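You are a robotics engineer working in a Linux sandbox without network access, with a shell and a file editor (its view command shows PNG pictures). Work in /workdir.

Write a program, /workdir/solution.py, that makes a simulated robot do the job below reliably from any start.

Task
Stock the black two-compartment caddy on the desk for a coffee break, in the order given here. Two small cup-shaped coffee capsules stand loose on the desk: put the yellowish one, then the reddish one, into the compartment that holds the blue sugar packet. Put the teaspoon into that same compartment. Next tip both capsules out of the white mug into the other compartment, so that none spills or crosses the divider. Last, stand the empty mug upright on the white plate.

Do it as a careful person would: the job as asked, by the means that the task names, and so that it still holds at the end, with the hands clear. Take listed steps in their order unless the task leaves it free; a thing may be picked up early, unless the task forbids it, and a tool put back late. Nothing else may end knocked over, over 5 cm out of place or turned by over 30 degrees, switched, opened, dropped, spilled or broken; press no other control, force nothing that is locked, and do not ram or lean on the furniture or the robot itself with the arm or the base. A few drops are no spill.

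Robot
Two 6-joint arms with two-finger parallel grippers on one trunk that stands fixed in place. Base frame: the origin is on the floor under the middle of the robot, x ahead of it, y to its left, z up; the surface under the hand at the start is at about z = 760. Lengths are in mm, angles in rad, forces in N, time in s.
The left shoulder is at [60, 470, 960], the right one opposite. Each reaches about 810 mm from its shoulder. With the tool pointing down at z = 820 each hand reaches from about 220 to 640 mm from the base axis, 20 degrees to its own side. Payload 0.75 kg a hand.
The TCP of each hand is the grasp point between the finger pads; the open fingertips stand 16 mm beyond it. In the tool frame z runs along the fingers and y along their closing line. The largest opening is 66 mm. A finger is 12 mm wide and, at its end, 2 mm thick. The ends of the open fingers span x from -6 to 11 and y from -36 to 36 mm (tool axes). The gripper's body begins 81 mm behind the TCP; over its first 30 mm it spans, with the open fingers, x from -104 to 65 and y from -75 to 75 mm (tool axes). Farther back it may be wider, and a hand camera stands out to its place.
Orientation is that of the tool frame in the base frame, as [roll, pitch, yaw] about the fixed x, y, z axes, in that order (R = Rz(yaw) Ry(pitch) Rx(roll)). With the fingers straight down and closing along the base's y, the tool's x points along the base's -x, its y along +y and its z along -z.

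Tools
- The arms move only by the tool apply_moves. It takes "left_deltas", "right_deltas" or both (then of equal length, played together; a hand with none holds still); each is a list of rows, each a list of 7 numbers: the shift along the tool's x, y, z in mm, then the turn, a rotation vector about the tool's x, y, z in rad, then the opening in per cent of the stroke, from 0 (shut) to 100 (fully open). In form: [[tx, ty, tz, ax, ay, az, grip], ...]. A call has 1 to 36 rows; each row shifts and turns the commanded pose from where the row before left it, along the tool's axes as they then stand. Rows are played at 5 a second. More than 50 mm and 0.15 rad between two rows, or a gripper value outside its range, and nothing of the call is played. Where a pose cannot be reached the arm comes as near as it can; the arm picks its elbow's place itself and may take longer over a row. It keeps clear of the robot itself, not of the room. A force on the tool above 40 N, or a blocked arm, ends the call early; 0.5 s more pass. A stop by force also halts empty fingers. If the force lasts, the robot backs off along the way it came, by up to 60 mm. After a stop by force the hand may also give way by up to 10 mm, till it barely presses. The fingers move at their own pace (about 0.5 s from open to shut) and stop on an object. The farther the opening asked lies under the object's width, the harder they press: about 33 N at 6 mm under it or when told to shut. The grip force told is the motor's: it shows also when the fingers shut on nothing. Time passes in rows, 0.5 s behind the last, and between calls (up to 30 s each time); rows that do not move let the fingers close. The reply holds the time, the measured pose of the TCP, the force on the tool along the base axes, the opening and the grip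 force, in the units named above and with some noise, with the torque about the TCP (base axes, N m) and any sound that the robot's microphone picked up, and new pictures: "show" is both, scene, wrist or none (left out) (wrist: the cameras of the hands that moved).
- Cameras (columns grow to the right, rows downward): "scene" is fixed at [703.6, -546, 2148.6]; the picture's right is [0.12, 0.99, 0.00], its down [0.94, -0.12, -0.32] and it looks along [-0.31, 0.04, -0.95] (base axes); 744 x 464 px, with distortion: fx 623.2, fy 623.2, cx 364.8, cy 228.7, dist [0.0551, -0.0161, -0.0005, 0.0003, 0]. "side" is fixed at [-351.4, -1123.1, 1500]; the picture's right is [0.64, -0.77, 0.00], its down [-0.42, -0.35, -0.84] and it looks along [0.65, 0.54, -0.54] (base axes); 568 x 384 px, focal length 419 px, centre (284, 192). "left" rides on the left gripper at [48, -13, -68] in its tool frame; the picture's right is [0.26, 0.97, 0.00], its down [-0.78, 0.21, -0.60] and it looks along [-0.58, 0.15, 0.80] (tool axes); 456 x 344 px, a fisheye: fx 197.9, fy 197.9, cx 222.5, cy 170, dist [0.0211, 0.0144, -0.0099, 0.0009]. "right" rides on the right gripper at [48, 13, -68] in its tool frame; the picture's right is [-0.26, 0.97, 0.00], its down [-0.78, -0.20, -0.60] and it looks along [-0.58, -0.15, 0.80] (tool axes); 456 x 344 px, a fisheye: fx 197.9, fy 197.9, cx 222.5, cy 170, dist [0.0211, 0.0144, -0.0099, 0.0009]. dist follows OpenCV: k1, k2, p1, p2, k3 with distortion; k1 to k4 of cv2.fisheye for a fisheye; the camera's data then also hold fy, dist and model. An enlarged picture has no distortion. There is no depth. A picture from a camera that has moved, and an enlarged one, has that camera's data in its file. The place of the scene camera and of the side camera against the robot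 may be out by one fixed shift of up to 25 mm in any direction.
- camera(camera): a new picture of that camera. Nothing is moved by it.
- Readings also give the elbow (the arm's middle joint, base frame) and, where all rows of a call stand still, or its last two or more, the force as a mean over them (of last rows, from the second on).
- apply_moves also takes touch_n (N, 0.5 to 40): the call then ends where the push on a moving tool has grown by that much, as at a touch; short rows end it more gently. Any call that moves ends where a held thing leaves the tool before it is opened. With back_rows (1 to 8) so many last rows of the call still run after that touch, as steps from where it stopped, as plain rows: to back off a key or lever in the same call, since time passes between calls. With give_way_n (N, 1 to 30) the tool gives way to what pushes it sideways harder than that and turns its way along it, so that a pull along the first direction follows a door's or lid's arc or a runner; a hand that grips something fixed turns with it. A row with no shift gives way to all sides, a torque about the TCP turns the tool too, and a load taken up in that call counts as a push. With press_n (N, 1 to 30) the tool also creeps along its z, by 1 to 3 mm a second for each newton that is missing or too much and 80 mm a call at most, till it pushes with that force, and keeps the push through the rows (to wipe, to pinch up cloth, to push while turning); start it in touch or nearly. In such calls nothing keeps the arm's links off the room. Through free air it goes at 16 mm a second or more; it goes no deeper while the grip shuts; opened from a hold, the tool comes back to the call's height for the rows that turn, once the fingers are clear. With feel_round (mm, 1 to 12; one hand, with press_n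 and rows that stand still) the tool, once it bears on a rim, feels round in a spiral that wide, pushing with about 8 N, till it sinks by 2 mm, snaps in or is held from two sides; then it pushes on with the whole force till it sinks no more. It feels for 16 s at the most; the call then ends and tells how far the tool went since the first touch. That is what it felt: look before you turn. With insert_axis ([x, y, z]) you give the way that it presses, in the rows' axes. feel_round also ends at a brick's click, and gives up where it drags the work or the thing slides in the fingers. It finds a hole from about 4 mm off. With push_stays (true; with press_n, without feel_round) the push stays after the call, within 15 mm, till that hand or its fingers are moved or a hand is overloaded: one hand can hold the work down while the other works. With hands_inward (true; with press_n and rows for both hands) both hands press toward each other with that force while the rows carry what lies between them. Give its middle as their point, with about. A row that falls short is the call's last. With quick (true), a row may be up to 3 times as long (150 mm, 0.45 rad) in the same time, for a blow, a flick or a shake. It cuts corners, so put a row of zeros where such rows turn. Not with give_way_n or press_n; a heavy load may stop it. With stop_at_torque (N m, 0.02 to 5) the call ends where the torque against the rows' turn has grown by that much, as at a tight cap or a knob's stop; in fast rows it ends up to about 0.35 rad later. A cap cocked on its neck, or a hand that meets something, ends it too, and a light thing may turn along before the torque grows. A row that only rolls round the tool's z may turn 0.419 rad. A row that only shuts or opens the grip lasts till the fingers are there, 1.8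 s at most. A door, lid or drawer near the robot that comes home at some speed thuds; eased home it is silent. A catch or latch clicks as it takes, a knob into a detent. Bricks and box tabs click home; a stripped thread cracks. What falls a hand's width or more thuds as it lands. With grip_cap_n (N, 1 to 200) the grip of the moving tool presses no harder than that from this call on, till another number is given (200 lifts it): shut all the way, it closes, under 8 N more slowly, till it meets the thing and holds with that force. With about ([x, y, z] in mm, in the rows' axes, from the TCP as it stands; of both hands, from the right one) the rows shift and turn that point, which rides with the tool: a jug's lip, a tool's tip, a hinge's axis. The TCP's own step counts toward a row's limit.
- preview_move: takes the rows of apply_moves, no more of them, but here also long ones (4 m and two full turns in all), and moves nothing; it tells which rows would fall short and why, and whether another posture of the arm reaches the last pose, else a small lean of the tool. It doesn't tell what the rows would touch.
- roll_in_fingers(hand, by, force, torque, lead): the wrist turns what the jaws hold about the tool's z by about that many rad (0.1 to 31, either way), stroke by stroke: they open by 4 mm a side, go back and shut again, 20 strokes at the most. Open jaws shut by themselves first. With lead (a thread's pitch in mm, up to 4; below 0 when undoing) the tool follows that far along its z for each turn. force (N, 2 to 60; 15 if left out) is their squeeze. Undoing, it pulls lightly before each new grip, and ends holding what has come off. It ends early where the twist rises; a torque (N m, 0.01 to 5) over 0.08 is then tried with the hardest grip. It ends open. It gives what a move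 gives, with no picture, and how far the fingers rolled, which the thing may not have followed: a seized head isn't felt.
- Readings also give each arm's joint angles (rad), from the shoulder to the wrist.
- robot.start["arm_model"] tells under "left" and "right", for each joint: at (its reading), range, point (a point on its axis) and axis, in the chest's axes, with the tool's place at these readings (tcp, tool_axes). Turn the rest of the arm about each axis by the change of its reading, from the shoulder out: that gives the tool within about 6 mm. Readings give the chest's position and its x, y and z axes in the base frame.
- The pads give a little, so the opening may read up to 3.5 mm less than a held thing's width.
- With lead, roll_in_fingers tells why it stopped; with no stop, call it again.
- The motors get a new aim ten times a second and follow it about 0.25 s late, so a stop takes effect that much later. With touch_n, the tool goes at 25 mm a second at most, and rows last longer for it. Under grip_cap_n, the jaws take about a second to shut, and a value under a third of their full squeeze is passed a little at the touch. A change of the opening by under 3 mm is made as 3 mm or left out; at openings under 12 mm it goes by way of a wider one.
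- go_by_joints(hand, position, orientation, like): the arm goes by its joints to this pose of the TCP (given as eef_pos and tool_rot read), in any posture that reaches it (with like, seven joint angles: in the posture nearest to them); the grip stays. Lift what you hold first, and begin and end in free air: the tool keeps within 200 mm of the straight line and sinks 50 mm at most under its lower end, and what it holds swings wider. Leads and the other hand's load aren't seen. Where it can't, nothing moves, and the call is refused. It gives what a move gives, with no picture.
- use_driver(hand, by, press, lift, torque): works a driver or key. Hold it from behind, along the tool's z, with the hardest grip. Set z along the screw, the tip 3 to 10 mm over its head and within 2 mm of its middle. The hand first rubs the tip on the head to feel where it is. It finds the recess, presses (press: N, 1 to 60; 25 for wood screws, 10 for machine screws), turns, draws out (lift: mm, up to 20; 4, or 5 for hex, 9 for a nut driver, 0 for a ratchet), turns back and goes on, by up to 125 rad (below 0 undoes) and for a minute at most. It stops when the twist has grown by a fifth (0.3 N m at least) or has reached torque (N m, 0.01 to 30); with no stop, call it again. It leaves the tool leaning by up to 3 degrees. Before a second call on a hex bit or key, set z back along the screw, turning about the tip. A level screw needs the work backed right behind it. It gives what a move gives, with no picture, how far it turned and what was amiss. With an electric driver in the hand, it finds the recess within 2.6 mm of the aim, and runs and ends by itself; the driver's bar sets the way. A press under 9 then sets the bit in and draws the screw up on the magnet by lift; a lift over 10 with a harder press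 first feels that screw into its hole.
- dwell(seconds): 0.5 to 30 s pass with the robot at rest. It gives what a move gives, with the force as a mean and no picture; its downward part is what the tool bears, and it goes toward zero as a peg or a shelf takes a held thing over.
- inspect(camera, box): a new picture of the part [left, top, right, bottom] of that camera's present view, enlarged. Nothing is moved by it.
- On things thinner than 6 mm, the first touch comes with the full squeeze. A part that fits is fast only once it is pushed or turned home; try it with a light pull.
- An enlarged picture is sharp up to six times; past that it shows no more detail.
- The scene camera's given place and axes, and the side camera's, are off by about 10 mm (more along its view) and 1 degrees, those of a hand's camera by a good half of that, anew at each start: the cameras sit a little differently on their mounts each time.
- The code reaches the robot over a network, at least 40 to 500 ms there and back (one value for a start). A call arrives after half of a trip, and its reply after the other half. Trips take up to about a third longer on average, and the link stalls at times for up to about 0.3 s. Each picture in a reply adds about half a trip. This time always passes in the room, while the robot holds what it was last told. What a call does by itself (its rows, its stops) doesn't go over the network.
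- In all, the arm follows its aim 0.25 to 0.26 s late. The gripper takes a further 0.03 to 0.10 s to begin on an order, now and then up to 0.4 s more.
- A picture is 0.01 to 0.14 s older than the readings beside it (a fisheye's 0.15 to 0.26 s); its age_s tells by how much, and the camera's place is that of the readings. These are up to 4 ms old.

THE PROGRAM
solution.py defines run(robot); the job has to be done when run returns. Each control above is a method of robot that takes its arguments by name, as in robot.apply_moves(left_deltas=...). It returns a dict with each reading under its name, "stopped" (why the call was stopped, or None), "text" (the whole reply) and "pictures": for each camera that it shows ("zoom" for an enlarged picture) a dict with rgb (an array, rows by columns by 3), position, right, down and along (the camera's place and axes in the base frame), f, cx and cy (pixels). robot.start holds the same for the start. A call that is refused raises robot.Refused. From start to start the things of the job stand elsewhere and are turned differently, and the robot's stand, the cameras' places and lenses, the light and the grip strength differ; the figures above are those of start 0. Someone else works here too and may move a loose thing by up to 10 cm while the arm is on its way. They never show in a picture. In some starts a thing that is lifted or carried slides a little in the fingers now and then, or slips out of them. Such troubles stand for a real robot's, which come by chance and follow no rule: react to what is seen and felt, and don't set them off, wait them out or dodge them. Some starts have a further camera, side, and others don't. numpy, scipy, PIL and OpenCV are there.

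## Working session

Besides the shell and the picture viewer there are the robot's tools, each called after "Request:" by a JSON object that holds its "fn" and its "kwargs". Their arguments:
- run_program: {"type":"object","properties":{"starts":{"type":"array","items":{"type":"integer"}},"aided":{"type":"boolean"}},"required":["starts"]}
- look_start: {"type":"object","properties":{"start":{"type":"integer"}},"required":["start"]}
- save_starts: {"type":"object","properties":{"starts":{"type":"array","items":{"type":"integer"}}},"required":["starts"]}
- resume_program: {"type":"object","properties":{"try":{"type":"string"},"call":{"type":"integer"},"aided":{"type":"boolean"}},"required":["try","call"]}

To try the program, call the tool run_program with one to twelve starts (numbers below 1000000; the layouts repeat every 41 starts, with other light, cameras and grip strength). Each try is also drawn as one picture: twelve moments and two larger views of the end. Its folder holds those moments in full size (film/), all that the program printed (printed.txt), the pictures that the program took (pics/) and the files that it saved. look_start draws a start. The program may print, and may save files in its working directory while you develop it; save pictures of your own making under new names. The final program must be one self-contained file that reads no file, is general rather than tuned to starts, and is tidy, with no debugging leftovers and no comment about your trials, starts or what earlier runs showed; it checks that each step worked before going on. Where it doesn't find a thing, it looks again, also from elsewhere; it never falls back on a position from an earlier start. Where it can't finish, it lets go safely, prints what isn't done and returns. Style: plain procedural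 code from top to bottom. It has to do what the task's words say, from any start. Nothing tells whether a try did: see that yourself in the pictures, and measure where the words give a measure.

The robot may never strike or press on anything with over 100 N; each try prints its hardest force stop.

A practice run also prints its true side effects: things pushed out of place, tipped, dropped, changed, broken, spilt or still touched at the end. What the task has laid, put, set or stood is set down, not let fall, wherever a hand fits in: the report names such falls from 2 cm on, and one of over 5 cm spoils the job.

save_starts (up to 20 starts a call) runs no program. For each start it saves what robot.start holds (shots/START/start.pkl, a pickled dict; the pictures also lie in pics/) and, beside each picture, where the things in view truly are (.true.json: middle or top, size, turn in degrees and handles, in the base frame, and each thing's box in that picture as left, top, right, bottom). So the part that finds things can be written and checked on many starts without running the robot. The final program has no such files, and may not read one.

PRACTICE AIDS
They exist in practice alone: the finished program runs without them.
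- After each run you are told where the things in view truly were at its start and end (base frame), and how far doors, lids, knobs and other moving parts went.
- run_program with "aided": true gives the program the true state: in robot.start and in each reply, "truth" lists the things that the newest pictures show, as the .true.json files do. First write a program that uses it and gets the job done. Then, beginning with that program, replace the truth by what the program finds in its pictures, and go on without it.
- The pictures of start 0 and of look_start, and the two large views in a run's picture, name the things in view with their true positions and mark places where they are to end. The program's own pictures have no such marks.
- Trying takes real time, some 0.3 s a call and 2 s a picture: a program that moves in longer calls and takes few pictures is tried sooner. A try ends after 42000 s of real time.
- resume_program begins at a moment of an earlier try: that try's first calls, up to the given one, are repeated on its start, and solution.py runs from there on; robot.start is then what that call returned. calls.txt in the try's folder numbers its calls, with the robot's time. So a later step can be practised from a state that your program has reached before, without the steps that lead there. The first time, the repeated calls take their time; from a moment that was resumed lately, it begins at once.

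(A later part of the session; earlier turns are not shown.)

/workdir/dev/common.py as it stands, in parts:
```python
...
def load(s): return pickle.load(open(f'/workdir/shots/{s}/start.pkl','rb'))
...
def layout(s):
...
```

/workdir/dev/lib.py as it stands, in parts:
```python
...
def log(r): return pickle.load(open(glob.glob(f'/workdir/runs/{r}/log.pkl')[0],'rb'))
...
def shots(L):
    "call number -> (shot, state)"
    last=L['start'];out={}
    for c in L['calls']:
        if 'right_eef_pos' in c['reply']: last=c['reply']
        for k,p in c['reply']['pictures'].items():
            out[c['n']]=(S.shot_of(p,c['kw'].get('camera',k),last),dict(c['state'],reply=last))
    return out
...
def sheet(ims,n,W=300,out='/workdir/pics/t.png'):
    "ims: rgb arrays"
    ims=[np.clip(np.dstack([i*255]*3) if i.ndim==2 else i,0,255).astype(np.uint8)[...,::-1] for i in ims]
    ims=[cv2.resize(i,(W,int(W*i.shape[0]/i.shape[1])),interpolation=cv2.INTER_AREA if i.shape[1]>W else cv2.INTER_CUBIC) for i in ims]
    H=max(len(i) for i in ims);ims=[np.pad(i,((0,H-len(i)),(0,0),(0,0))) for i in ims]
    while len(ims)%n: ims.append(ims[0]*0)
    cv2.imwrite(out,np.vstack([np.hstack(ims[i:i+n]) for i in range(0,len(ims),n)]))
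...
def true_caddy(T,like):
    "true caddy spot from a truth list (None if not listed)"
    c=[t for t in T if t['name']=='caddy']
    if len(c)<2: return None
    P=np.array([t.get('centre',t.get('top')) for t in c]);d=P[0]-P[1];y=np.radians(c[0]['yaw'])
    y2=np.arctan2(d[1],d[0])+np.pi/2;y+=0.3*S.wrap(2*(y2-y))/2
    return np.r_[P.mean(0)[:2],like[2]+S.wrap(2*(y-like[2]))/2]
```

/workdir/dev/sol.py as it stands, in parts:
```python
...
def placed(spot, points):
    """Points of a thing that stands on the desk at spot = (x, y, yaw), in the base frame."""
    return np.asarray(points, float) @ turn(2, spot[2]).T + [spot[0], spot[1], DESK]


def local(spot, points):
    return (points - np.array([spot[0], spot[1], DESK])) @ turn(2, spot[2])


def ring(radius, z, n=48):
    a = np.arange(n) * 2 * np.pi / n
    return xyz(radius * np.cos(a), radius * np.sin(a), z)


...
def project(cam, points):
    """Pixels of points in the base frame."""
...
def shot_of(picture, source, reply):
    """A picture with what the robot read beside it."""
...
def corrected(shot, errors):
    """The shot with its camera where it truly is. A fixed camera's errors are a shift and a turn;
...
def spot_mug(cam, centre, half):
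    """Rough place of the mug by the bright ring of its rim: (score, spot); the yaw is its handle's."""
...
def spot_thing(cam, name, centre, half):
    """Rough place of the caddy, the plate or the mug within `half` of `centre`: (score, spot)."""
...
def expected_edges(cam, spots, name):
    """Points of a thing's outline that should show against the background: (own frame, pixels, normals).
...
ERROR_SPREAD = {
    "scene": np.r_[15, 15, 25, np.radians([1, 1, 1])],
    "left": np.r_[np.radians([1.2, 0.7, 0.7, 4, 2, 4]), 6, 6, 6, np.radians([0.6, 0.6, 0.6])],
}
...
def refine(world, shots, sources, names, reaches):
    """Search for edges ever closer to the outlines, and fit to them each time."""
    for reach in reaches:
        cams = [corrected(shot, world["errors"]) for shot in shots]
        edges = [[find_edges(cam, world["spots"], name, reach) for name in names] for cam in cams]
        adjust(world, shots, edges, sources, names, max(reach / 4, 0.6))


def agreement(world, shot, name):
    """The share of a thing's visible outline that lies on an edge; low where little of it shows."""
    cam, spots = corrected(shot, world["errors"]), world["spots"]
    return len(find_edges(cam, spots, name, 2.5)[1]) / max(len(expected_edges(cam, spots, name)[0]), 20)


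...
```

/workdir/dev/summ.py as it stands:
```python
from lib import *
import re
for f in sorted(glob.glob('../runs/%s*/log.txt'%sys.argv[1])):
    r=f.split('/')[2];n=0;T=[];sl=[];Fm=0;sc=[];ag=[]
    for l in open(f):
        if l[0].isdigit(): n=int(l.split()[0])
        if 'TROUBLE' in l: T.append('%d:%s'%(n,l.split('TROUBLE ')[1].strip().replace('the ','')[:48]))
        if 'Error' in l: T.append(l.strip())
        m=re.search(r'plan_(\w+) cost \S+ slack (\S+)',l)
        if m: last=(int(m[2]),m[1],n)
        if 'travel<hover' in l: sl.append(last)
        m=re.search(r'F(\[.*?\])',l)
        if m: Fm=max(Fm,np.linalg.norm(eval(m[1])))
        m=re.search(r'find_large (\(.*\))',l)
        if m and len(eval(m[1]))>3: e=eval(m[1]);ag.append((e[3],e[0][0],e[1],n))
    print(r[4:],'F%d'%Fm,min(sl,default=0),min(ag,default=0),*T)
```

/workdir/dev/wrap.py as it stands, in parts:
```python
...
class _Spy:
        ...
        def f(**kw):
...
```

Request:
{"fn": "run_program", "kwargs": {"starts": [148,150,151,152,153,157,159,160,161,162,163,138], "aided": true}}

```text
start 148: the program ran to its end; ended at 255 s after 126 calls; force stops 0; side effects: none; picture: runs/036_start148/film.png
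truly, at the start (base frame, mm): coffee capsule middle [489.0, -483.0, 773.0], turned 156.0 degrees; caddy top [473.0, -696.0, 764.0], turned 131.0 degrees; coffee capsule middle [535.0, -601.0, 773.0], turned 102.0 degrees; teaspoon middle [659.0, -481.0, 767.0], turned 110.0 degrees; coffee mug middle [159.0, -758.0, 807.0], turned 131.0 degrees; caddy top [385.0, -772.0, 764.0], turned 131.0 degrees; coffee capsule middle [182.0, -784.0, 780.0], turned 131.0 degrees; coffee capsule middle [160.0, -758.0, 780.0], turned 131.0 degrees; used plate middle [50.0, -951.0, 770.0], turned -81.0 degrees
truly, at the end (base frame, mm): coffee capsule middle [418.0, -656.0, 777.0], turned 169.0 degrees; caddy top [474.0, -696.0, 764.0], turned 131.0 degrees; coffee capsule middle [384.0, -606.0, 777.0], turned 76.0 degrees; teaspoon middle [453.0, -634.0, 771.0], turned -45.0 degrees; coffee mug middle [39.0, -941.0, 814.0], turned 122.0 degrees; caddy top [385.0, -772.0, 764.0], turned 131.0 degrees; coffee capsule middle [375.0, -747.0, 777.0], turned -149.0 degrees; coffee capsule middle [296.0, -724.0, 778.0], turned 64.0 degrees; used plate middle [50.0, -951.0, 770.0], turned -81.0 degrees
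truly, parts that move: stitch selector turns from 0 (shut) to 70 (open) degrees: 0 at the start, 0 to 0 on the way, 0 at the end; sewing speed dial turns from 0 (shut) to 70 (open) degrees: 0 at the start, 0 to 0 on the way, 0 at the end; handwheel turns from 0 (shut) to 360 (open) degrees: -0 at the start, -0 to -0 on the way, -0 at the end; letter scale tare button slides from 0 (shut) to 2 (open) mm: -0 at the start, -0 to -0 on the way, -0 at the end; winder spindle turns from 0 (shut) to 360 (open) degrees: 0 at the start, 0 to 0 on the way, 0 at the end; charger contact 1 slides from 0 (shut) to 4 (open) mm: -0 at the start, -0 to -0 on the way, -0 at the end; charger contact 2 slides from 0 (shut) to 4 (open) mm: -0 at the start, -0 to -0 on the way, -0 at the end; charger contact 3 slides from 0 (shut) to 4 (open) mm: -0 at the start, -0 to -0 on the way, -0 at the end

start 150: the program ran to its end; ended at 328 s after 149 calls; force stops 0; side effects: none; picture: runs/036_start150/film.png
truly, at the start (base frame, mm): coffee capsule middle [299.0, 166.0, 773.0], turned 4.0 degrees; caddy top [453.0, 33.0, 764.0], turned -174.0 degrees; coffee capsule middle [466.0, 238.0, 773.0], turned 161.0 degrees; teaspoon middle [364.0, 322.0, 767.0], turned -147.0 degrees; coffee mug middle [327.0, -261.0, 807.0], turned -174.0 degrees; caddy top [466.0, -83.0, 764.0], turned -174.0 degrees; coffee capsule middle [362.0, -257.0, 780.0], turned -174.0 degrees; coffee capsule middle [328.0, -261.0, 780.0], turned -174.0 degrees; used plate middle [495.0, -343.0, 770.0], turned -174.0 degrees; sewing start key middle [552.0, 508.0, 950.0], slid to -0.0 (shut 0.0, open 3.0); presser foot lever middle [589.0, 559.0, 965.0], turned to 0.1 degrees (shut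 0.0, open 50.0); stitch selector middle [567.0, 235.0, 965.0], turned to 0.0 degrees (shut 0.0, open 70.0); bobbin cover middle [541.0, 507.0, 830.0], slid to 0.0 (shut 0.0, open 28.0); wound bobbin middle [551.0, 508.0, 822.0], turned -174.0 degrees; winder spindle middle [641.0, 246.0, 1033.0], turned to 0.0 degrees (shut 0.0, open 360.0); presser foot middle [591.0, 512.0, 848.0], slid to -0.0 (shut 0.0, open 6.0)
truly, at the end (base frame, mm): coffee capsule middle [399.0, 22.0, 777.0], turned 52.0 degrees; caddy top [453.0, 33.0, 764.0], turned -174.0 degrees; coffee capsule middle [407.0, 57.0, 777.0], turned 70.0 degrees; teaspoon middle [356.0, 15.0, 771.0], turned 152.0 degrees; coffee mug middle [478.0, -348.0, 814.0], turned -173.0 degrees; caddy top [466.0, -83.0, 764.0], turned -174.0 degrees; coffee capsule middle [347.0, -89.0, 777.0], turned -77.0 degrees; coffee capsule middle [390.0, -58.0, 777.0], turned 169.0 degrees; used plate middle [495.0, -343.0, 770.0], turned -174.0 degrees; sewing start key middle [552.0, 508.0, 950.0], slid to -0.0 (shut 0.0, open 3.0); bobbin cover middle [541.0, 507.0, 830.0], slid to 0.0 (shut 0.0, open 28.0); wound bobbin middle [551.0, 508.0, 822.0], turned -174.0 degrees; ink pad middle [457.0, -730.0, 766.0], turned -84.0 degrees
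truly, parts that move: sewing start key slides from 0 (shut) to 3 (open) mm: -0 at the start, -0 to -0 on the way, -0 at the end; presser foot lever turns from 0 (shut) to 50 (open) degrees: 0.1 at the start, 0.1 to 0.1 on the way, 0.1 at the end; stitch selector turns from 0 (shut) to 70 (open) degrees: 0 at the start, 0 to 0 on the way, 0 at the end; bobbin cover slides from 0 (shut) to 28 (open) mm: 0 at the start, 0 to 0 on the way, 0 at the end; winder spindle turns from 0 (shut) to 360 (open) degrees: 0 at the start, 0 to 0 on the way, 0 at the end; presser foot slides from 0 (shut) to 6 (open) mm: -0 at the start, -0 to -0 on the way, -0 at the end; sewing speed dial turns from 0 (shut) to 70 (open) degrees: 0 at the start, 0 to 0 on the way, 0 at the end; handwheel turns from 0 (shut) to 360 (open) degrees: -0 at the start, -0 to -0 on the way, -0 at the end

start 151: the program ran to its end; ended at 341 s after 139 calls; force stops 0; side effects: none; picture: runs/036_start151/film.png
truly, at the start (base frame, mm): coffee capsule middle [274.0, -324.0, 773.0], turned -52.0 degrees; caddy top [420.0, -463.0, 764.0], turned 174.0 degrees; coffee capsule middle [469.0, -316.0, 773.0], turned -7.0 degrees; teaspoon middle [350.0, -121.0, 767.0], turned 177.0 degrees; coffee mug middle [236.0, -725.0, 807.0], turned 174.0 degrees; caddy top [409.0, -580.0, 764.0], turned 174.0 degrees; coffee capsule middle [270.0, -729.0, 780.0], turned 174.0 degrees; coffee capsule middle [237.0, -725.0, 780.0], turned 174.0 degrees; used plate middle [423.0, -819.0, 770.0], turned 167.0 degrees; sharpener crank middle [403.0, 490.0, 801.0], turned to 0.0 degrees (shut 0.0, open 360.0); stitch selector middle [573.0, -289.0, 965.0], turned to 0.0 degrees (shut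 0.0, open 70.0); shavings drawer middle [394.0, 545.0, 780.0], slid to 0.0 (shut 0.0, open 60.0); winder spindle middle [648.0, -293.0, 1033.0], turned to 0.0 degrees (shut 0.0, open 360.0); blunt pencil middle [405.0, 414.0, 763.0], turned 175.0 degrees; blunt pencil middle [403.0, 389.0, 763.0], turned 174.0 degrees; handwheel middle [641.0, -365.0, 975.0], turned to -0.0 degrees (shut 0.0, open 360.0)
truly, at the end (base frame, mm): coffee capsule middle [388.0, -477.0, 777.0], turned -42.0 degrees; caddy top [421.0, -463.0, 764.0], turned 174.0 degrees; coffee capsule middle [330.0, -466.0, 777.0], turned -86.0 degrees; teaspoon middle [364.0, -442.0, 771.0], turned -11.0 degrees; coffee mug middle [406.0, -811.0, 814.0], turned 162.0 degrees; caddy top [409.0, -579.0, 764.0], turned 174.0 degrees; coffee capsule middle [429.0, -574.0, 777.0], turned 178.0 degrees; coffee capsule middle [497.0, -574.0, 777.0], turned 174.0 degrees; used plate middle [423.0, -819.0, 770.0], turned 167.0 degrees; sharpener crank middle [403.0, 490.0, 801.0], turned to 0.0 degrees (shut 0.0, open 360.0); shavings drawer middle [394.0, 545.0, 780.0], slid to 0.0 (shut 0.0, open 60.0); blunt pencil middle [405.0, 414.0, 763.0], turned 175.0 degrees; blunt pencil middle [403.0, 389.0, 763.0], turned 174.0 degrees
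truly, parts that move: sharpener crank turns from 0 (shut) to 360 (open) degrees: 0 at the start, 0 to 0 on the way, 0 at the end; stitch selector turns from 0 (shut) to 70 (open) degrees: 0 at the start, 0 to 0 on the way, 0 at the end; shavings drawer slides from 0 (shut) to 60 (open) mm: 0 at the start, 0 to 0 on the way, 0 at the end; winder spindle turns from 0 (shut) to 360 (open) degrees: 0 at the start, 0 to 0 on the way, 0 at the end; handwheel turns from 0 (shut) to 360 (open) degrees: -0 at the start, -0 to -0 on the way, -0 at the end; sewing speed dial turns from 0 (shut) to 70 (open) degrees: 0 at the start, 0 to 0 on the way, 0 at the end; sewing machine switch turns from 0 (shut) to 20 (open) degrees: -0 at the start, -0 to -0 on the way, -0 at the end; charger contact 1 slides from 0 (shut) to 4 (open) mm: -0 at the start, -0 to -0 on the way, -0 at the end

start 152: the program ran to its end; ended at 285 s after 127 calls; force stops 0; side effects: none; picture: runs/036_start152/film.png
truly, at the start (base frame, mm): coffee capsule middle [284.0, -330.0, 773.0], turned -46.0 degrees; caddy top [425.0, -451.0, 764.0], turned 176.0 degrees; coffee capsule middle [441.0, -277.0, 773.0], turned -143.0 degrees; teaspoon middle [331.0, -144.0, 767.0], turned 5.0 degrees; coffee mug middle [249.0, -718.0, 807.0], turned 176.0 degrees; coffee capsule middle [284.0, -721.0, 780.0], turned 176.0 degrees; coffee capsule middle [250.0, -718.0, 780.0], turned 176.0 degrees; used plate middle [308.0, -884.0, 770.0], turned -3.0 degrees; sharpener crank middle [379.0, 502.0, 801.0], turned to 0.0 degrees (shut 0.0, open 360.0); shavings drawer middle [369.0, 556.0, 780.0], slid to 0.0 (shut 0.0, open 60.0); blunt pencil middle [384.0, 425.0, 763.0],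 turned 177.0 degrees; blunt pencil middle [382.0, 400.0, 763.0], turned 176.0 degrees; stitch selector middle [573.0, -272.0, 965.0], turned to 0.0 degrees (shut 0.0, open 70.0)
truly, at the end (base frame, mm): coffee capsule middle [393.0, -467.0, 777.0], turned -36.0 degrees; caddy top [425.0, -451.0, 764.0], turned 176.0 degrees; coffee capsule middle [335.0, -458.0, 777.0], turned -179.0 degrees; teaspoon middle [378.0, -429.0, 771.0], turned -4.0 degrees; coffee mug middle [296.0, -881.0, 814.0], turned 160.0 degrees; caddy top [417.0, -568.0, 764.0], turned 176.0 degrees; coffee capsule middle [558.0, -584.0, 777.0], turned 49.0 degrees; coffee capsule middle [465.0, -541.0, 777.0], turned -76.0 degrees; used plate middle [308.0, -884.0, 770.0], turned -3.0 degrees; sharpener crank middle [379.0, 502.0, 801.0], turned to 0.0 degrees (shut 0.0, open 360.0); shavings drawer middle [369.0, 556.0, 780.0], slid to 0.0 (shut 0.0, open 60.0); blunt pencil middle [384.0, 425.0, 763.0], turned 177.0 degrees; blunt pencil middle [382.0, 400.0, 763.0], turned 176.0 degrees
truly, parts that move: sharpener crank turns from 0 (shut) to 360 (open) degrees: 0 at the start, 0 to 0 on the way, 0 at the end; shavings drawer slides from 0 (shut) to 60 (open) mm: 0 at the start, 0 to 0 on the way, 0 at the end; stitch selector turns from 0 (shut) to 70 (open) degrees: 0 at the start, 0 to 0 on the way, 0 at the end; sewing speed dial turns from 0 (shut) to 70 (open) degrees: 0 at the start, 0 to 0 on the way, 0 at the end; winder spindle turns from 0 (shut) to 360 (open) degrees: 0 at the start, 0 to 0 on the way, 0 at the end; handwheel turns from 0 (shut) to 360 (open) degrees: -0 at the start, -0 to -0 on the way, -0 at the end; sewing machine switch turns from 0 (shut) to 20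 (open) degrees: -0 at the start, -0 to -0 on the way, -0 at the end; sewing start key slides from 0 (shut) to 3 (open) mm: -0 at the start, -0 to -0 on the way, -0 at the end

start 153: the program ran to its end; ended at 362 s after 148 calls; force stops 0; side effects: none; picture: runs/036_start153/film.png
truly, at the start (base frame, mm): coffee capsule middle [340.0, 51.0, 773.0], turned -139.0 degrees; caddy top [426.0, -65.0, 764.0], turned -178.0 degrees; coffee capsule middle [428.0, 125.0, 773.0], turned 17.0 degrees; teaspoon middle [381.0, 275.0, 767.0], turned 170.0 degrees; coffee mug middle [280.0, -350.0, 807.0], turned -178.0 degrees; caddy top [431.0, -182.0, 764.0], turned -178.0 degrees; coffee capsule middle [315.0, -349.0, 780.0], turned -178.0 degrees; coffee capsule middle [281.0, -350.0, 780.0], turned -178.0 degrees; used plate middle [442.0, -443.0, 770.0], turned -178.0 degrees; sewing start key middle [556.0, 402.0, 950.0], slid to -0.0 (shut 0.0, open 3.0); presser foot lever middle [597.0, 451.0, 965.0], turned to 0.1 degrees (shut 0.0, open 50.0); needle bar middle [586.0, 404.0, 898.0], slid to 0.3 (shut 0.0, open 22.0); bobbin cover middle [545.0, 402.0, 830.0], slid to 0.0 (shut 0.0, open 28.0); wound bobbin middle [555.0, 402.0, 822.0], turned -178.0 degrees; presser foot middle [596.0, 404.0, 848.0], slid to -0.0 (shut 0.0, open 6.0)
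truly, at the end (base frame, mm): coffee capsule middle [348.0, -80.0, 777.0], turned -98.0 degrees; caddy top [426.0, -65.0, 764.0], turned -178.0 degrees; coffee capsule middle [414.0, -81.0, 777.0], turned -89.0 degrees; teaspoon middle [353.0, -48.0, 771.0], turned -176.0 degrees; coffee mug middle [425.0, -446.0, 814.0], turned -175.0 degrees; caddy top [431.0, -182.0, 764.0], turned -178.0 degrees; coffee capsule middle [319.0, -180.0, 777.0], turned -75.0 degrees; coffee capsule middle [388.0, -177.0, 777.0], turned 24.0 degrees; used plate middle [442.0, -443.0, 770.0], turned -178.0 degrees; sewing start key middle [556.0, 402.0, 950.0], slid to -0.0 (shut 0.0, open 3.0); presser foot lever middle [597.0, 451.0, 965.0], turned to 0.1 degrees (shut 0.0, open 50.0); needle bar middle [586.0, 404.0, 898.0], slid to 0.3 (shut 0.0, open 22.0); bobbin cover middle [545.0, 402.0, 830.0], slid to 0.0 (shut 0.0, open 28.0); blunt pencil middle [290.0, 776.0, 763.0], turned -178.0 degrees; felt patch middle [509.0, 560.0, 761.0], turned -98.0 degrees; ink pad middle [379.0, -826.0, 766.0], turned -88.0 degrees
truly, parts that move: sewing start key slides from 0 (shut) to 3 (open) mm: -0 at the start, -0 to -0 on the way, -0 at the end; presser foot lever turns from 0 (shut) to 50 (open) degrees: 0.1 at the start, 0.1 to 0.1 on the way, 0.1 at the end; needle bar slides from 0 (shut) to 22 (open) mm: 0.3 at the start, 0.3 to 0.3 on the way, 0.3 at the end; bobbin cover slides from 0 (shut) to 28 (open) mm: 0 at the start, 0 to 0 on the way, 0 at the end; presser foot slides from 0 (shut) to 6 (open) mm: -0 at the start, -0 to -0 on the way, -0 at the end; stitch selector turns from 0 (shut) to 70 (open) degrees: 0 at the start, 0 to 0 on the way, 0 at the end; handwheel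 turns from 0 (shut) to 360 (open) degrees: -0 at the start, -0 to -0 on the way, -0 at the end; sewing speed dial turns from 0 (shut) to 70 (open) degrees: 0 at the start, 0 to 0 on the way, 0 at the end

start 157: the program ran to its end; ended at 349 s after 147 calls; force stops 0; side effects: none; picture: runs/036_start157/film.png
truly, at the start (base frame, mm): coffee capsule middle [303.0, 125.0, 773.0], turned 138.0 degrees; caddy top [452.0, 9.0, 764.0], turned -175.0 degrees; coffee capsule middle [464.0, 276.0, 773.0], turned 129.0 degrees; teaspoon middle [355.0, 299.0, 767.0], turned -122.0 degrees; coffee mug middle [320.0, -283.0, 807.0], turned -175.0 degrees; caddy top [463.0, -108.0, 764.0], turned -175.0 degrees; coffee capsule middle [355.0, -279.0, 780.0], turned -175.0 degrees; coffee capsule middle [321.0, -283.0, 780.0], turned -175.0 degrees; used plate middle [487.0, -368.0, 770.0], turned -175.0 degrees; sewing start key middle [559.0, 482.0, 950.0], slid to -0.0 (shut 0.0, open 3.0); presser foot lever middle [598.0, 533.0, 965.0], turned to 0.1 degrees (shut 0.0, open 50.0); bobbin cover middle [548.0, 481.0, 830.0], slid to 0.0 (shut 0.0, open 28.0); stitch selector middle [570.0, 209.0, 965.0], turned to 0.0 degrees (shut 0.0, open 70.0); wound bobbin middle [559.0, 482.0, 822.0], turned -175.0 degrees; presser foot middle [599.0, 486.0, 848.0], slid to -0.0 (shut 0.0, open 6.0); winder spindle middle [644.0, 219.0, 1033.0], turned to 0.0 degrees (shut 0.0, open 360.0)
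truly, at the end (base frame, mm): coffee capsule middle [373.0, -11.0, 777.0], turned 171.0 degrees; caddy top [452.0, 9.0, 764.0], turned -175.0 degrees; coffee capsule middle [434.0, 4.0, 777.0], turned 49.0 degrees; teaspoon middle [374.0, 17.0, 771.0], turned -170.0 degrees; coffee mug middle [470.0, -366.0, 814.0], turned 173.0 degrees; caddy top [463.0, -108.0, 764.0], turned -175.0 degrees; coffee capsule middle [380.0, -152.0, 777.0], turned -141.0 degrees; coffee capsule middle [389.0, -98.0, 777.0], turned 173.0 degrees; used plate middle [487.0, -368.0, 770.0], turned -175.0 degrees; sewing start key middle [559.0, 482.0, 950.0], slid to -0.0 (shut 0.0, open 3.0); presser bar middle [608.0, 487.0, 892.0], slid to 0.0 (shut 0.0, open 16.0); bobbin cover middle [548.0, 481.0, 830.0], slid to 0.0 (shut 0.0, open 28.0); ink pad middle [441.0, -754.0, 766.0], turned -85.0 degrees; wound bobbin middle [559.0, 482.0, 822.0], turned -175.0 degrees
truly, parts that move: sewing start key slides from 0 (shut) to 3 (open) mm: -0 at the start, -0 to -0 on the way, -0 at the end; presser foot lever turns from 0 (shut) to 50 (open) degrees: 0.1 at the start, 0.1 to 0.1 on the way, 0.1 at the end; bobbin cover slides from 0 (shut) to 28 (open) mm: 0 at the start, 0 to 0 on the way, 0 at the end; stitch selector turns from 0 (shut) to 70 (open) degrees: 0 at the start, 0 to 0 on the way, 0 at the end; presser foot slides from 0 (shut) to 6 (open) mm: -0 at the start, -0 to -0 on the way, -0 at the end; winder spindle turns from 0 (shut) to 360 (open) degrees: 0 at the start, 0 to 0 on the way, 0 at the end; presser bar slides from 0 (shut) to 16 (open) mm: 0 at the start, 0 to 0 on the way, 0 at the end; sewing speed dial turns from 0 (shut) to 70 (open) degrees: 0 at the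 start, 0 to 0 on the way, 0 at the end

start 159: the program ran to its end; ended at 330 s after 153 calls; force stops 0; side effects: none; picture: runs/036_start159/film.png
truly, at the start (base frame, mm): coffee capsule middle [448.0, -264.0, 773.0], turned 89.0 degrees; caddy top [440.0, -472.0, 764.0], turned 177.0 degrees; coffee capsule middle [425.0, -352.0, 773.0], turned -12.0 degrees; teaspoon middle [277.0, -282.0, 767.0], turned -77.0 degrees; coffee mug middle [266.0, -741.0, 807.0], turned 177.0 degrees; coffee capsule middle [301.0, -743.0, 780.0], turned 177.0 degrees; coffee capsule middle [267.0, -741.0, 780.0], turned 177.0 degrees; used plate middle [418.0, -850.0, 770.0], turned 177.0 degrees; sharpener crank middle [385.0, 481.0, 801.0], turned to 0.0 degrees (shut 0.0, open 360.0); shavings drawer middle [375.0, 535.0, 780.0], slid to 0.0 (shut 0.0, open 60.0); blunt pencil middle [391.0, 404.0, 763.0], turned 177.0 degrees; blunt pencil middle [389.0, 379.0, 763.0], turned 176.0 degrees; stitch selector middle [586.0, -291.0, 965.0], turned to 0.0 degrees (shut 0.0, open 70.0); winder spindle middle [661.0, -293.0, 1033.0], turned to 0.0 degrees (shut 0.0, open 360.0)
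truly, at the end (base frame, mm): coffee capsule middle [387.0, -484.0, 777.0], turned 116.0 degrees; caddy top [440.0, -472.0, 764.0], turned 177.0 degrees; coffee capsule middle [325.0, -465.0, 777.0], turned 1.0 degrees; teaspoon middle [415.0, -454.0, 771.0], turned -179.0 degrees; coffee mug middle [415.0, -838.0, 814.0], turned 96.0 degrees; caddy top [433.0, -588.0, 764.0], turned 177.0 degrees; coffee capsule middle [354.0, -605.0, 777.0], turned 138.0 degrees; coffee capsule middle [444.0, -577.0, 777.0], turned -112.0 degrees; used plate middle [418.0, -850.0, 770.0], turned 177.0 degrees; sharpener crank middle [385.0, 481.0, 801.0], turned to 0.0 degrees (shut 0.0, open 360.0); shavings drawer middle [375.0, 535.0, 780.0], slid to 0.0 (shut 0.0, open 60.0); blunt pencil middle [391.0, 404.0, 763.0], turned 177.0 degrees; blunt pencil middle [389.0, 379.0, 763.0], turned 176.0 degrees
truly, parts that move: sharpener crank turns from 0 (shut) to 360 (open) degrees: 0 at the start, 0 to 0 on the way, 0 at the end; shavings drawer slides from 0 (shut) to 60 (open) mm: 0 at the start, 0 to 0 on the way, 0 at the end; stitch selector turns from 0 (shut) to 70 (open) degrees: 0 at the start, 0 to 0 on the way, 0 at the end; winder spindle turns from 0 (shut) to 360 (open) degrees: 0 at the start, 0 to 0 on the way, 0 at the end; sewing speed dial turns from 0 (shut) to 70 (open) degrees: 0 at the start, 0 to 0 on the way, 0 at the end; handwheel turns from 0 (shut) to 360 (open) degrees: -0 at the start, -0 to -0 on the way, -0 at the end; sewing machine switch turns from 0 (shut) to 20 (open) degrees: -0 at the start, -0 to -0 on the way, -0 at the end; charger contact 1 slides from 0 (shut) to 4 (open) mm: -0 at the start, -0 to -0 on the way, -0 at the end

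start 160: the program ran to its end; ended at 251 s after 120 calls; force stops 0; side effects: none; picture: runs/036_start160/film.png
truly, at the start (base frame, mm): coffee capsule middle [550.0, -483.0, 773.0], turned -90.0 degrees; caddy top [540.0, -698.0, 764.0], turned 141.0 degrees; coffee capsule middle [687.0, -577.0, 773.0], turned -33.0 degrees; teaspoon middle [707.0, -378.0, 767.0], turned 16.0 degrees; coffee mug middle [241.0, -813.0, 807.0], turned 141.0 degrees; caddy top [466.0, -788.0, 764.0], turned 141.0 degrees; coffee capsule middle [268.0, -835.0, 780.0], turned 141.0 degrees; coffee capsule middle [242.0, -814.0, 780.0], turned 141.0 degrees; used plate middle [300.0, -990.0, 770.0], turned 141.0 degrees
truly, at the end (base frame, mm): coffee capsule middle [473.0, -662.0, 777.0], turned -66.0 degrees; caddy top [540.0, -698.0, 764.0], turned 141.0 degrees; coffee capsule middle [444.0, -608.0, 777.0], turned -126.0 degrees; teaspoon middle [506.0, -669.0, 771.0], turned -57.0 degrees; coffee mug middle [300.0, -973.0, 814.0], turned 98.0 degrees; caddy top [466.0, -788.0, 764.0], turned 141.0 degrees; coffee capsule middle [484.0, -821.0, 777.0], turned 127.0 degrees; coffee capsule middle [350.0, -732.0, 777.0], turned 110.0 degrees; used plate middle [300.0, -990.0, 770.0], turned 141.0 degrees
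truly, parts that move: stitch selector turns from 0 (shut) to 70 (open) degrees: 0 at the start, 0 to 0 on the way, 0 at the end; handwheel turns from 0 (shut) to 360 (open) degrees: -0 at the start, -0 to -0 on the way, -0 at the end; winder spindle turns from 0 (shut) to 360 (open) degrees: 0 at the start, 0 to 0 on the way, 0 at the end; sewing speed dial turns from 0 (shut) to 70 (open) degrees: 0 at the start, 0 to 0 on the way, 0 at the end; letter scale tare button slides from 0 (shut) to 2 (open) mm: -0 at the start, -0 to -0 on the way, -0 at the end; sewing machine switch turns from 0 (shut) to 20 (open) degrees: -0 at the start, -0 to -0 on the way, -0 at the end; bobbin cover slides from 0 (shut) to 28 (open) mm: 0 at the start, 0 to 0 on the way, 0 at the end; sewing start key slides from 0 (shut) to 3 (open) mm: -0 at the start, -0 to -0 on the way, -0 at the end

start 161: the program ran to its end; ended at 347 s after 159 calls; force stops 0; side effects: none; picture: runs/036_start161/film.png
truly, at the start (base frame, mm): coffee capsule middle [299.0, 199.0, 773.0], turned 7.0 degrees; caddy top [448.0, 12.0, 764.0], turned -175.0 degrees; coffee capsule middle [400.0, 176.0, 773.0], turned 21.0 degrees; teaspoon middle [306.0, 282.0, 767.0], turned 167.0 degrees; coffee mug middle [312.0, -278.0, 807.0], turned -175.0 degrees; caddy top [457.0, -105.0, 764.0], turned -175.0 degrees; coffee capsule middle [347.0, -276.0, 780.0], turned -175.0 degrees; coffee capsule middle [313.0, -278.0, 780.0], turned -175.0 degrees; used plate middle [511.0, -318.0, 770.0], turned -10.0 degrees; sewing start key middle [560.0, 484.0, 950.0], slid to -0.0 (shut 0.0, open 3.0); presser foot lever middle [600.0, 534.0, 965.0], turned to 0.1 degrees (shut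 0.0, open 50.0); bobbin cover middle [549.0, 483.0, 830.0], slid to 0.0 (shut 0.0, open 28.0); stitch selector middle [568.0, 210.0, 965.0], turned to 0.0 degrees (shut 0.0, open 70.0); wound bobbin middle [560.0, 484.0, 822.0], turned -175.0 degrees; presser foot middle [600.0, 487.0, 848.0], slid to -0.0 (shut 0.0, open 6.0); winder spindle middle [642.0, 219.0, 1033.0], turned to 0.0 degrees (shut 0.0, open 360.0)
truly, at the end (base frame, mm): coffee capsule middle [389.0, -5.0, 777.0], turned 111.0 degrees; caddy top [448.0, 13.0, 764.0], turned -176.0 degrees; coffee capsule middle [325.0, 2.0, 777.0], turned 73.0 degrees; teaspoon middle [358.0, 30.0, 771.0], turned 3.0 degrees; coffee mug middle [491.0, -322.0, 814.0], turned -170.0 degrees; caddy top [456.0, -104.0, 764.0], turned -176.0 degrees; coffee capsule middle [403.0, -124.0, 777.0], turned -137.0 degrees; coffee capsule middle [361.0, -110.0, 777.0], turned -104.0 degrees; used plate middle [511.0, -318.0, 770.0], turned -10.0 degrees; sewing start key middle [560.0, 484.0, 950.0], slid to -0.0 (shut 0.0, open 3.0); bobbin cover middle [549.0, 483.0, 830.0], slid to 0.0 (shut 0.0, open 28.0); ink pad middle [428.0, -751.0, 766.0], turned -85.0 degrees
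truly, parts that move: sewing start key slides from 0 (shut) to 3 (open) mm: -0 at the start, -0 to -0 on the way, -0 at the end; presser foot lever turns from 0 (shut) to 50 (open) degrees: 0.1 at the start, 0.1 to 0.1 on the way, 0.1 at the end; bobbin cover slides from 0 (shut) to 28 (open) mm: 0 at the start, 0 to 0 on the way, 0 at the end; stitch selector turns from 0 (shut) to 70 (open) degrees: 0 at the start, 0 to 0 on the way, 0 at the end; presser foot slides from 0 (shut) to 6 (open) mm: -0 at the start, -0 to -0 on the way, -0 at the end; winder spindle turns from 0 (shut) to 360 (open) degrees: 0 at the start, 0 to 0 on the way, 0 at the end; presser bar slides from 0 (shut) to 16 (open) mm: 0 at the start, 0 to 0 on the way, 0 at the end; sewing speed dial turns from 0 (shut) to 70 (open) degrees: 0 at the start, 0 to 0 on the way, 0 at the end

start 162: the program ran to its end; ended at 279 s after 135 calls; force stops 0; side effects: none; picture: runs/036_start162/film.png
truly, at the start (base frame, mm): coffee capsule middle [579.0, -481.0, 773.0], turned 36.0 degrees; caddy top [495.0, -698.0, 764.0], turned 134.0 degrees; coffee capsule middle [510.0, -536.0, 773.0], turned 35.0 degrees; teaspoon middle [660.0, -391.0, 767.0], turned 7.0 degrees; coffee mug middle [186.0, -779.0, 807.0], turned 134.0 degrees; caddy top [412.0, -780.0, 764.0], turned 134.0 degrees; coffee capsule middle [210.0, -804.0, 780.0], turned 134.0 degrees; coffee capsule middle [186.0, -779.0, 780.0], turned 134.0 degrees; used plate middle [255.0, -974.0, 770.0], turned 139.0 degrees
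truly, at the end (base frame, mm): coffee capsule middle [432.0, -656.0, 777.0], turned 69.0 degrees; caddy top [496.0, -698.0, 764.0], turned 134.0 degrees; coffee capsule middle [473.0, -703.0, 777.0], turned 51.0 degrees; teaspoon middle [460.0, -631.0, 771.0], turned 136.0 degrees; coffee mug middle [251.0, -957.0, 814.0], turned 104.0 degrees; caddy top [412.0, -780.0, 764.0], turned 134.0 degrees; coffee capsule middle [305.0, -704.0, 777.0], turned 126.0 degrees; coffee capsule middle [340.0, -653.0, 777.0], turned 148.0 degrees; used plate middle [255.0, -974.0, 770.0], turned 139.0 degrees
truly, parts that move: stitch selector turns from 0 (shut) to 70 (open) degrees: 0 at the start, 0 to 0 on the way, 0 at the end; charger contact 1 slides from 0 (shut) to 4 (open) mm: -0 at the start, -0 to -0 on the way, -0 at the end; charger contact 2 slides from 0 (shut) to 4 (open) mm: -0 at the start, -0 to -0 on the way, -0 at the end; charger contact 3 slides from 0 (shut) to 4 (open) mm: -0 at the start, -0 to -0 on the way, -0 at the end; charger contact 4 slides from 0 (shut) to 4 (open) mm: -0 at the start, -0 to -0 on the way, -0 at the end; letter scale tare button slides from 0 (shut) to 2 (open) mm: -0 at the start, -0 to -0 on the way, -0 at the end; handwheel turns from 0 (shut) to 360 (open) degrees: -0 at the start, -0 to -0 on the way, -0 at the end; sewing speed dial turns from 0 (shut) to 70 (open) degrees: 0 at the start, 0 to 0 on the way, 0 at the end

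start 163: the program ran to its end; ended at 334 s after 130 calls; force stops 0; side effects: none; picture: runs/036_start163/film.png
truly, at the start (base frame, mm): coffee capsule middle [242.0, 90.0, 773.0], turned -13.0 degrees; caddy top [418.0, -84.0, 764.0], turned -179.0 degrees; coffee capsule middle [370.0, 82.0, 773.0], turned -48.0 degrees; teaspoon middle [295.0, 179.0, 767.0], turned -14.0 degrees; coffee mug middle [263.0, -365.0, 807.0], turned -179.0 degrees; caddy top [419.0, -201.0, 764.0], turned -179.0 degrees; coffee capsule middle [298.0, -364.0, 780.0], turned -179.0 degrees; coffee capsule middle [264.0, -365.0, 780.0], turned -179.0 degrees; used plate middle [448.0, -436.0, 770.0], turned -89.0 degrees; sewing start key middle [561.0, 379.0, 950.0], slid to -0.0 (shut 0.0, open 3.0); presser foot lever middle [604.0, 426.0, 965.0], turned to 0.1 degrees (shut 0.0, open 50.0); wound bobbin middle [561.0, 379.0, 822.0], turned -179.0 degrees; presser foot middle [601.0, 379.0, 848.0], slid to -0.0 (shut 0.0, open 6.0); carry caddy middle [418.0, -143.0, 865.0], turned -179.0 degrees
truly, at the end (base frame, mm): coffee capsule middle [335.0, -97.0, 777.0], turned 65.0 degrees; caddy top [418.0, -84.0, 764.0], turned -180.0 degrees; coffee capsule middle [404.0, -96.0, 777.0], turned -31.0 degrees; teaspoon middle [336.0, -67.0, 771.0], turned -177.0 degrees; coffee mug middle [263.0, -365.0, 807.0], turned -179.0 degrees; caddy top [419.0, -201.0, 764.0], turned -180.0 degrees; coffee capsule middle [298.0, -364.0, 780.0], turned -179.0 degrees; coffee capsule middle [264.0, -365.0, 780.0], turned -179.0 degrees; used plate middle [448.0, -436.0, 770.0], turned -89.0 degrees; sewing start key middle [561.0, 379.0, 950.0], slid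 to -0.0 (shut 0.0, open 3.0); blunt pencil middle [307.0, 761.0, 763.0], turned -180.0 degrees; felt patch middle [520.0, 538.0, 761.0], turned -99.0 degrees; blunt pencil middle [307.0, 786.0, 763.0], turned -179.0 degrees; wound bobbin middle [561.0, 379.0, 822.0], turned -179.0 degrees; felt name tab middle [518.0, 648.0, 761.0], turned -83.0 degrees
truly, parts that move: sewing start key slides from 0 (shut) to 3 (open) mm: -0 at the start, -0 to -0 on the way, -0 at the end; presser foot lever turns from 0 (shut) to 50 (open) degrees: 0.1 at the start, 0.1 to 0.1 on the way, 0.1 at the end; presser foot slides from 0 (shut) to 6 (open) mm: -0 at the start, -0 to -0 on the way, -0 at the end; stitch selector turns from 0 (shut) to 70 (open) degrees: 0 at the start, 0 to 0 on the way, 0 at the end; handwheel turns from 0 (shut) to 360 (open) degrees: -0 at the start, -0 to -0 on the way, -0 at the end; winder spindle turns from 0 (shut) to 360 (open) degrees: 0 at the start, 0 to 0 on the way, 0 at the end; charger contact 1 slides from 0 (shut) to 4 (open) mm: -0 at the start, -0 to -0 on the way, -0 at the end; charger contact 2 slides from 0 (shut) to 4 (open) mm: -0 at the start, -0 to -0 on the way, -0 at the end
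Not done, because the mug is no longer where it was: tip the mug out into the other compartment; stand the mug on the plate; have both of the mug's capsules in the other compartment

start 138: the program ran to its end; ended at 275 s after 128 calls; force stops 0; side effects: none; picture: runs/036_start138/film.png
truly, at the start (base frame, mm): coffee capsule middle [295.0, -233.0, 773.0], turned 115.0 degrees; caddy top [398.0, -495.0, 764.0], turned 177.0 degrees; coffee capsule middle [426.0, -340.0, 773.0], turned -154.0 degrees; teaspoon middle [386.0, -145.0, 767.0], turned -11.0 degrees; coffee mug middle [226.0, -764.0, 807.0], turned 177.0 degrees; caddy top [392.0, -611.0, 764.0], turned 177.0 degrees; coffee capsule middle [261.0, -766.0, 780.0], turned 177.0 degrees; coffee capsule middle [227.0, -764.0, 780.0], turned 177.0 degrees; used plate middle [416.0, -803.0, 770.0], turned 0.0 degrees; sharpener crank middle [338.0, 457.0, 801.0], turned to 0.0 degrees (shut 0.0, open 360.0); shavings drawer middle [327.0, 512.0, 780.0], slid to 0.0 (shut 0.0, open 60.0); stitch selector middle [543.0, -313.0, 965.0], turned to 0.0 degrees (shut 0.0, open 70.0); blunt pencil middle [344.0, 381.0, 763.0], turned 178.0 degrees; blunt pencil middle [342.0, 356.0, 763.0], turned 176.0 degrees; winder spindle middle [618.0, -314.0, 1033.0], turned to 0.0 degrees (shut 0.0, open 360.0); handwheel middle [614.0, -386.0, 975.0], turned to -0.0 degrees (shut 0.0, open 360.0)
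truly, at the end (base frame, mm): coffee capsule middle [341.0, -508.0, 777.0], turned 145.0 degrees; caddy top [398.0, -495.0, 764.0], turned 177.0 degrees; coffee capsule middle [271.0, -501.0, 777.0], turned 148.0 degrees; teaspoon middle [378.0, -476.0, 771.0], turned 179.0 degrees; coffee mug middle [402.0, -805.0, 814.0], turned 167.0 degrees; caddy top [392.0, -612.0, 764.0], turned 177.0 degrees; coffee capsule middle [503.0, -627.0, 777.0], turned -170.0 degrees; coffee capsule middle [537.0, -642.0, 777.0], turned -163.0 degrees; used plate middle [416.0, -803.0, 770.0], turned 0.0 degrees; sharpener crank middle [338.0, 457.0, 801.0], turned to 0.0 degrees (shut 0.0, open 360.0); shavings drawer middle [327.0, 512.0, 780.0], slid to 0.0 (shut 0.0, open 60.0); blunt pencil middle [344.0, 381.0, 763.0], turned 178.0 degrees; blunt pencil middle [342.0, 356.0, 763.0], turned 176.0 degrees
truly, parts that move: sharpener crank turns from 0 (shut) to 360 (open) degrees: 0 at the start, 0 to 0 on the way, 0 at the end; shavings drawer slides from 0 (shut) to 60 (open) mm: 0 at the start, 0 to 0 on the way, 0 at the end; stitch selector turns from 0 (shut) to 70 (open) degrees: 0 at the start, 0 to 0 on the way, 0 at the end; winder spindle turns from 0 (shut) to 360 (open) degrees: 0 at the start, 0 to 0 on the way, 0 at the end; handwheel turns from 0 (shut) to 360 (open) degrees: -0 at the start, -0 to -0 on the way, -0 at the end; sewing speed dial turns from 0 (shut) to 70 (open) degrees: 0 at the start, 0 to 0 on the way, 0 at the end; sewing machine switch turns from 0 (shut) to 20 (open) degrees: -0 at the start, -0 to -0 on the way, -0 at the end; sewing start key slides from 0 (shut) to 3 (open) mm: -0 at the start, -0 to -0 on the way, -0 at the end
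```

```bash
cd /workdir/dev; cat > ends.py <<'E'
"final true state of aided runs, in the true caddy's frame"
from lib import *
for d in sorted(glob.glob('/workdir/runs/%s*/log.pkl'%sys.argv[1])):
    r=d.split('/')[-2];L=log(r)
    T=[c['reply']['truth'] for c in L['calls'] if c['kw'].get('camera')=='scene' and c['k']=='camera'][-1]
    c=true_caddy(T,L['end']['spots']['caddy']);f=lambda n:[S.local(c,np.array(t['centre'])) for t in T if t['name']==n]
    side=lambda p:int(np.sign(p[1])*(abs(p[0])<160 and abs(p[1])<110))
    m=[t for t in T if t['name']=='coffee mug'];caps=sorted(map(side,f('coffee capsule')));sp=[side(p) for p in f('teaspoon')]
    off=np.linalg.norm(f('coffee mug')[0][:2]-f('used plate')[0][:2]) if m and f('used plate') else 999
    ok=caps==[-1,-1,1,1] and sp==[1] and off<45 and m[0]['tilt']<5
    print(r[9:],'ok' if ok else ('BAD',caps,sp,int(off)),end=' | ')
E
python3 summ.py 036; python3 ends.py 036
```

```text
start138 F25 (4, 'spoon_release', 85) (0.77, 'r', 'mug', 125) 69:teaspoon is no longer where it was
start148 F29 (4, 'spoon_release', 82) (0.86, 'r', 'plate', 123)
start150 F27 (8, 'spoon_release', 102) (0.75, 'r', 'plate', 141)
start151 F27 (4, 'spoon_release', 84) (0.83, 's', 'mug', 43) 68:teaspoon is no longer where it was
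start152 F26 (4, 'spoon_release', 75) (0.85, 'r', 'mug', 117)
start153 F27 (4, 'spoon_release', 105) (0.95, 'r', 'mug', 119)
start157 F27 (4, 'spoon_release', 100) (0.97, 's', 'mug', 88)
start159 F25 (4, 'spoon_release', 83) (0.78, 's', 'mug', 1) 29:yellow capsule is no longer where it was 85:teaspoon slipped out of fingers
start160 F24 (7, 'spoon_release', 75) (0.71, 'r', 'mug', 117)
start161 F28 (4, 'spoon_release', 113) (0.9, 's', 'plate', 1) 97:fingers missed teaspoon
start162 F23 (4, 'spoon_release', 75) (0.9, 'r', 'plate', 113)
start163 F30 (4, 'spoon_release', 98) (0.16, 'r', 'mug', 117) 113:mug is no longer where it was 117:mug is no longer where it was 121:mug is no longer where it was 125:mug is no longer where it was 129:mug is no longer where it was
138 ok | 148 ok | 150 ok | 151 ok | 152 ('BAD', [-1, 1, 1], [1], 12) | 153 ok | 157 ok | Traceback (most recent call last):
  File "/workdir/dev/ends.py", line 8, in <module>
    m=[t for t in T if t['name']=='coffee mug'];caps=sorted(map(side,f('coffee capsule')));sp=[side(p) for p in f('teaspoon')]
                                                                     ~^^^^^^^^^^^^^^^^^^
  File "/workdir/dev/ends.py", line 6, in <lambda>
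    c=true_caddy(T,L['end']['spots']['caddy']);f=lambda n:[S.local(c,np.array(t['centre'])) for t in T if t['name']==n]
                                                           ~~~~~~~^^^^^^^^^^^^^^^^^^^^^^^^^
  File "/workdir/dev/sol.py", line 61, in local
    return (points - np.array([spot[0], spot[1], DESK])) @ turn(2, spot[2])
                               ~~~~^^^
TypeError: 'NoneType' object is not subscriptable
```

```bash
cd /workdir/dev; python3 - <<'E'
from lib import *
L=log('036_start163');sh=shots(L);ims=[]
for n in (111,113,117):
    s,st=sh[n];cam=S.corrected(s,st['errors']);im=cv2.resize(s['rgb'],None,fx=2,fy=2,interpolation=cv2.INTER_CUBIC)
    for name in S.SHAPES:
        for p in S.expected_edges(cam,st['spots'],name)[1]: cv2.circle(im,(int(p[0]*2+1),int(p[1]*2+1)),1,(0,255,0),-1)
    if s['source']=='scene':
        p=2*S.project(cam,S.placed(st['spots']['mug'],[0,0,50])).astype(int);im=np.pad(im,((150,150),(150,150),(0,0)))[p[1]+40:p[1]+260,p[0]:p[0]+300]
    ims.append(im);print(st['spots']['mug'],S.spot_mug(cam,st['spots']['mug'],200),S.agreement(st,s,'mug'))
sheet(ims,3,560)
E
```

```text
[ 547.35 -832.99    4.17] (0.46703338623046875, array([ 529.35, -772.99,    4.5 ])) 0.6875
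[ 547.52 -833.23    4.17] (0.30215784907341003, array([ 563.52, -825.23,    5.76])) 0.17894736842105263
[ 547.47 -833.01    4.17] (0.30950427055358887, array([ 561.47, -825.01,    5.76])) 0.16129032258064516
```

View /workdir/pics/t.png

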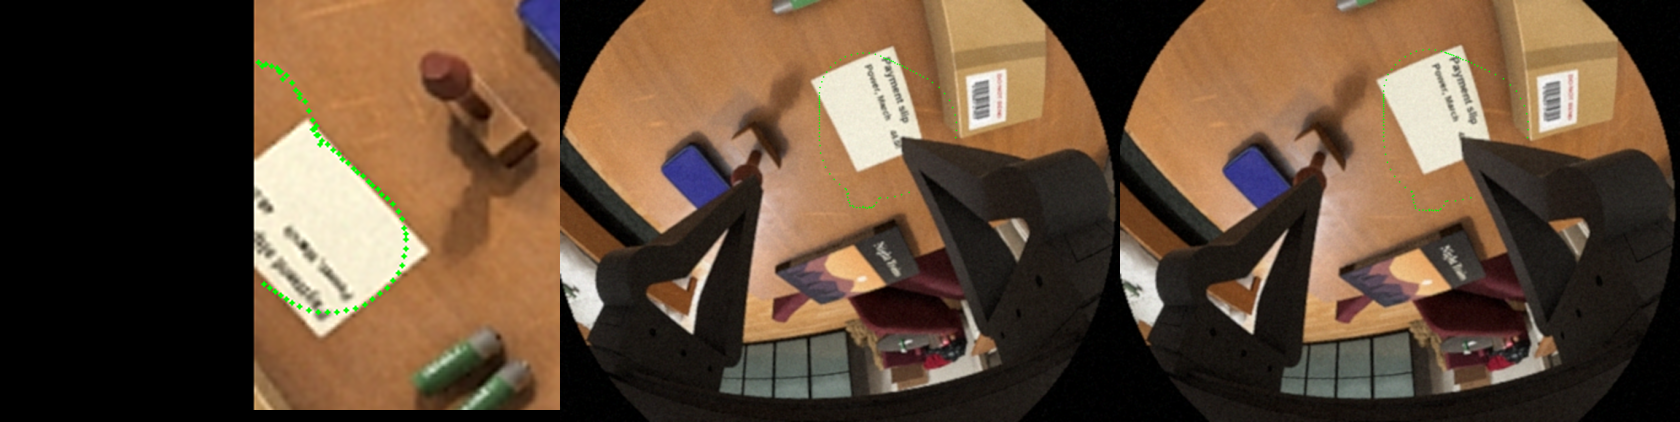

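```bash
cd /workdir/dev; cat > t_large.py <<'E'
"scores of true and false candidates for the large things in start pictures"
from lib import *
from multiprocessing import Pool
def one(s):
    d=load(s);L=layout(s);sh=S.shot_of(d['pictures']['scene'],'scene',d);out=[]
    w=dict(errors={k:0*v for k,v in S.ERROR_SPREAD.items()},spots={})
    for n in S.SHAPES:
        for hide in (1,0):
            s2=dict(sh,arms=sh['arms']+[S.placed(np.r_[L[n][:2],0],np.r_[S.ring({'caddy':260,'plate':130,'mug':90}[n],0),S.ring(90,100)])]*hide)
            score,spot=S.spot_thing(s2,n,np.array([400,0]),[450,1200])
            t=dict(w,spots={**w['spots'],n:spot});S.refine(t,[s2],[],[n],(8,4,2));a=S.agreement(t,s2,n);good=np.linalg.norm(t['spots'][n][:2]-L[n][:2])<70
            out.append((n,good,round(score,2),round(a,2),s))
            if good and not hide: w['spots'][n]=t['spots'][n]
    return out
O=sum(Pool(2).map(one,range(60)),[])
for n in S.SHAPES:
    g=[o[2:] for o in O if o[0]==n and o[1] and o[3]>.55];b=sorted({o[2:] for o in O if o[0]==n and not o[1] and o[3]>.5})
    print(n,len(g),'true',sorted(g)[:9],'\n false',len(b),b[-9:])
E
OMP_NUM_THREADS=1 python3 t_large.py | sed 's/, /,/g'
```

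```text
caddy 60 true [(0.7,0.86,31),(0.71,0.92,33),(0.71,0.94,43),(0.73,0.93,29),(0.73,1.0,27),(0.74,0.96,47),(0.75,0.9,55),(0.76,0.81,56),(0.76,0.97,51)] 
 false 13 [(0.2,0.8,9),(0.2,0.84,7),(0.22,0.57,42),(0.23,0.6,43),(0.23,0.62,51),(0.24,0.8,17),(0.25,0.56,50),(0.25,0.91,29),(0.27,0.55,32)]
plate 60 true [(0.71,1.0,3),(0.79,0.98,9),(0.8,0.73,4),(0.81,1.0,50),(0.82,1.0,44),(0.83,0.8,10),(0.86,1.0,18),(0.87,1.0,37),(0.88,0.91,21)] 
 false 15 [(0.34,0.54,37),(0.35,0.55,42),(0.38,0.51,51),(0.39,0.7,31),(0.42,0.53,43),(0.42,0.59,33),(0.43,0.52,29),(0.46,0.56,22),(0.49,0.51,20)]
mug 60 true [(0.75,0.81,0),(0.77,0.87,21),(0.8,0.84,22),(0.82,0.83,37),(0.83,0.79,28),(0.83,0.85,5),(0.83,0.9,48),(0.83,0.97,40),(0.84,0.88,13)] 
 false 50 [(0.47,0.7,31),(0.48,0.73,58),(0.49,0.54,13),(0.49,0.63,20),(0.49,0.74,38),(0.5,0.77,46),(0.51,0.67,59),(0.52,0.6,51),(0.53,0.72,39)]
```

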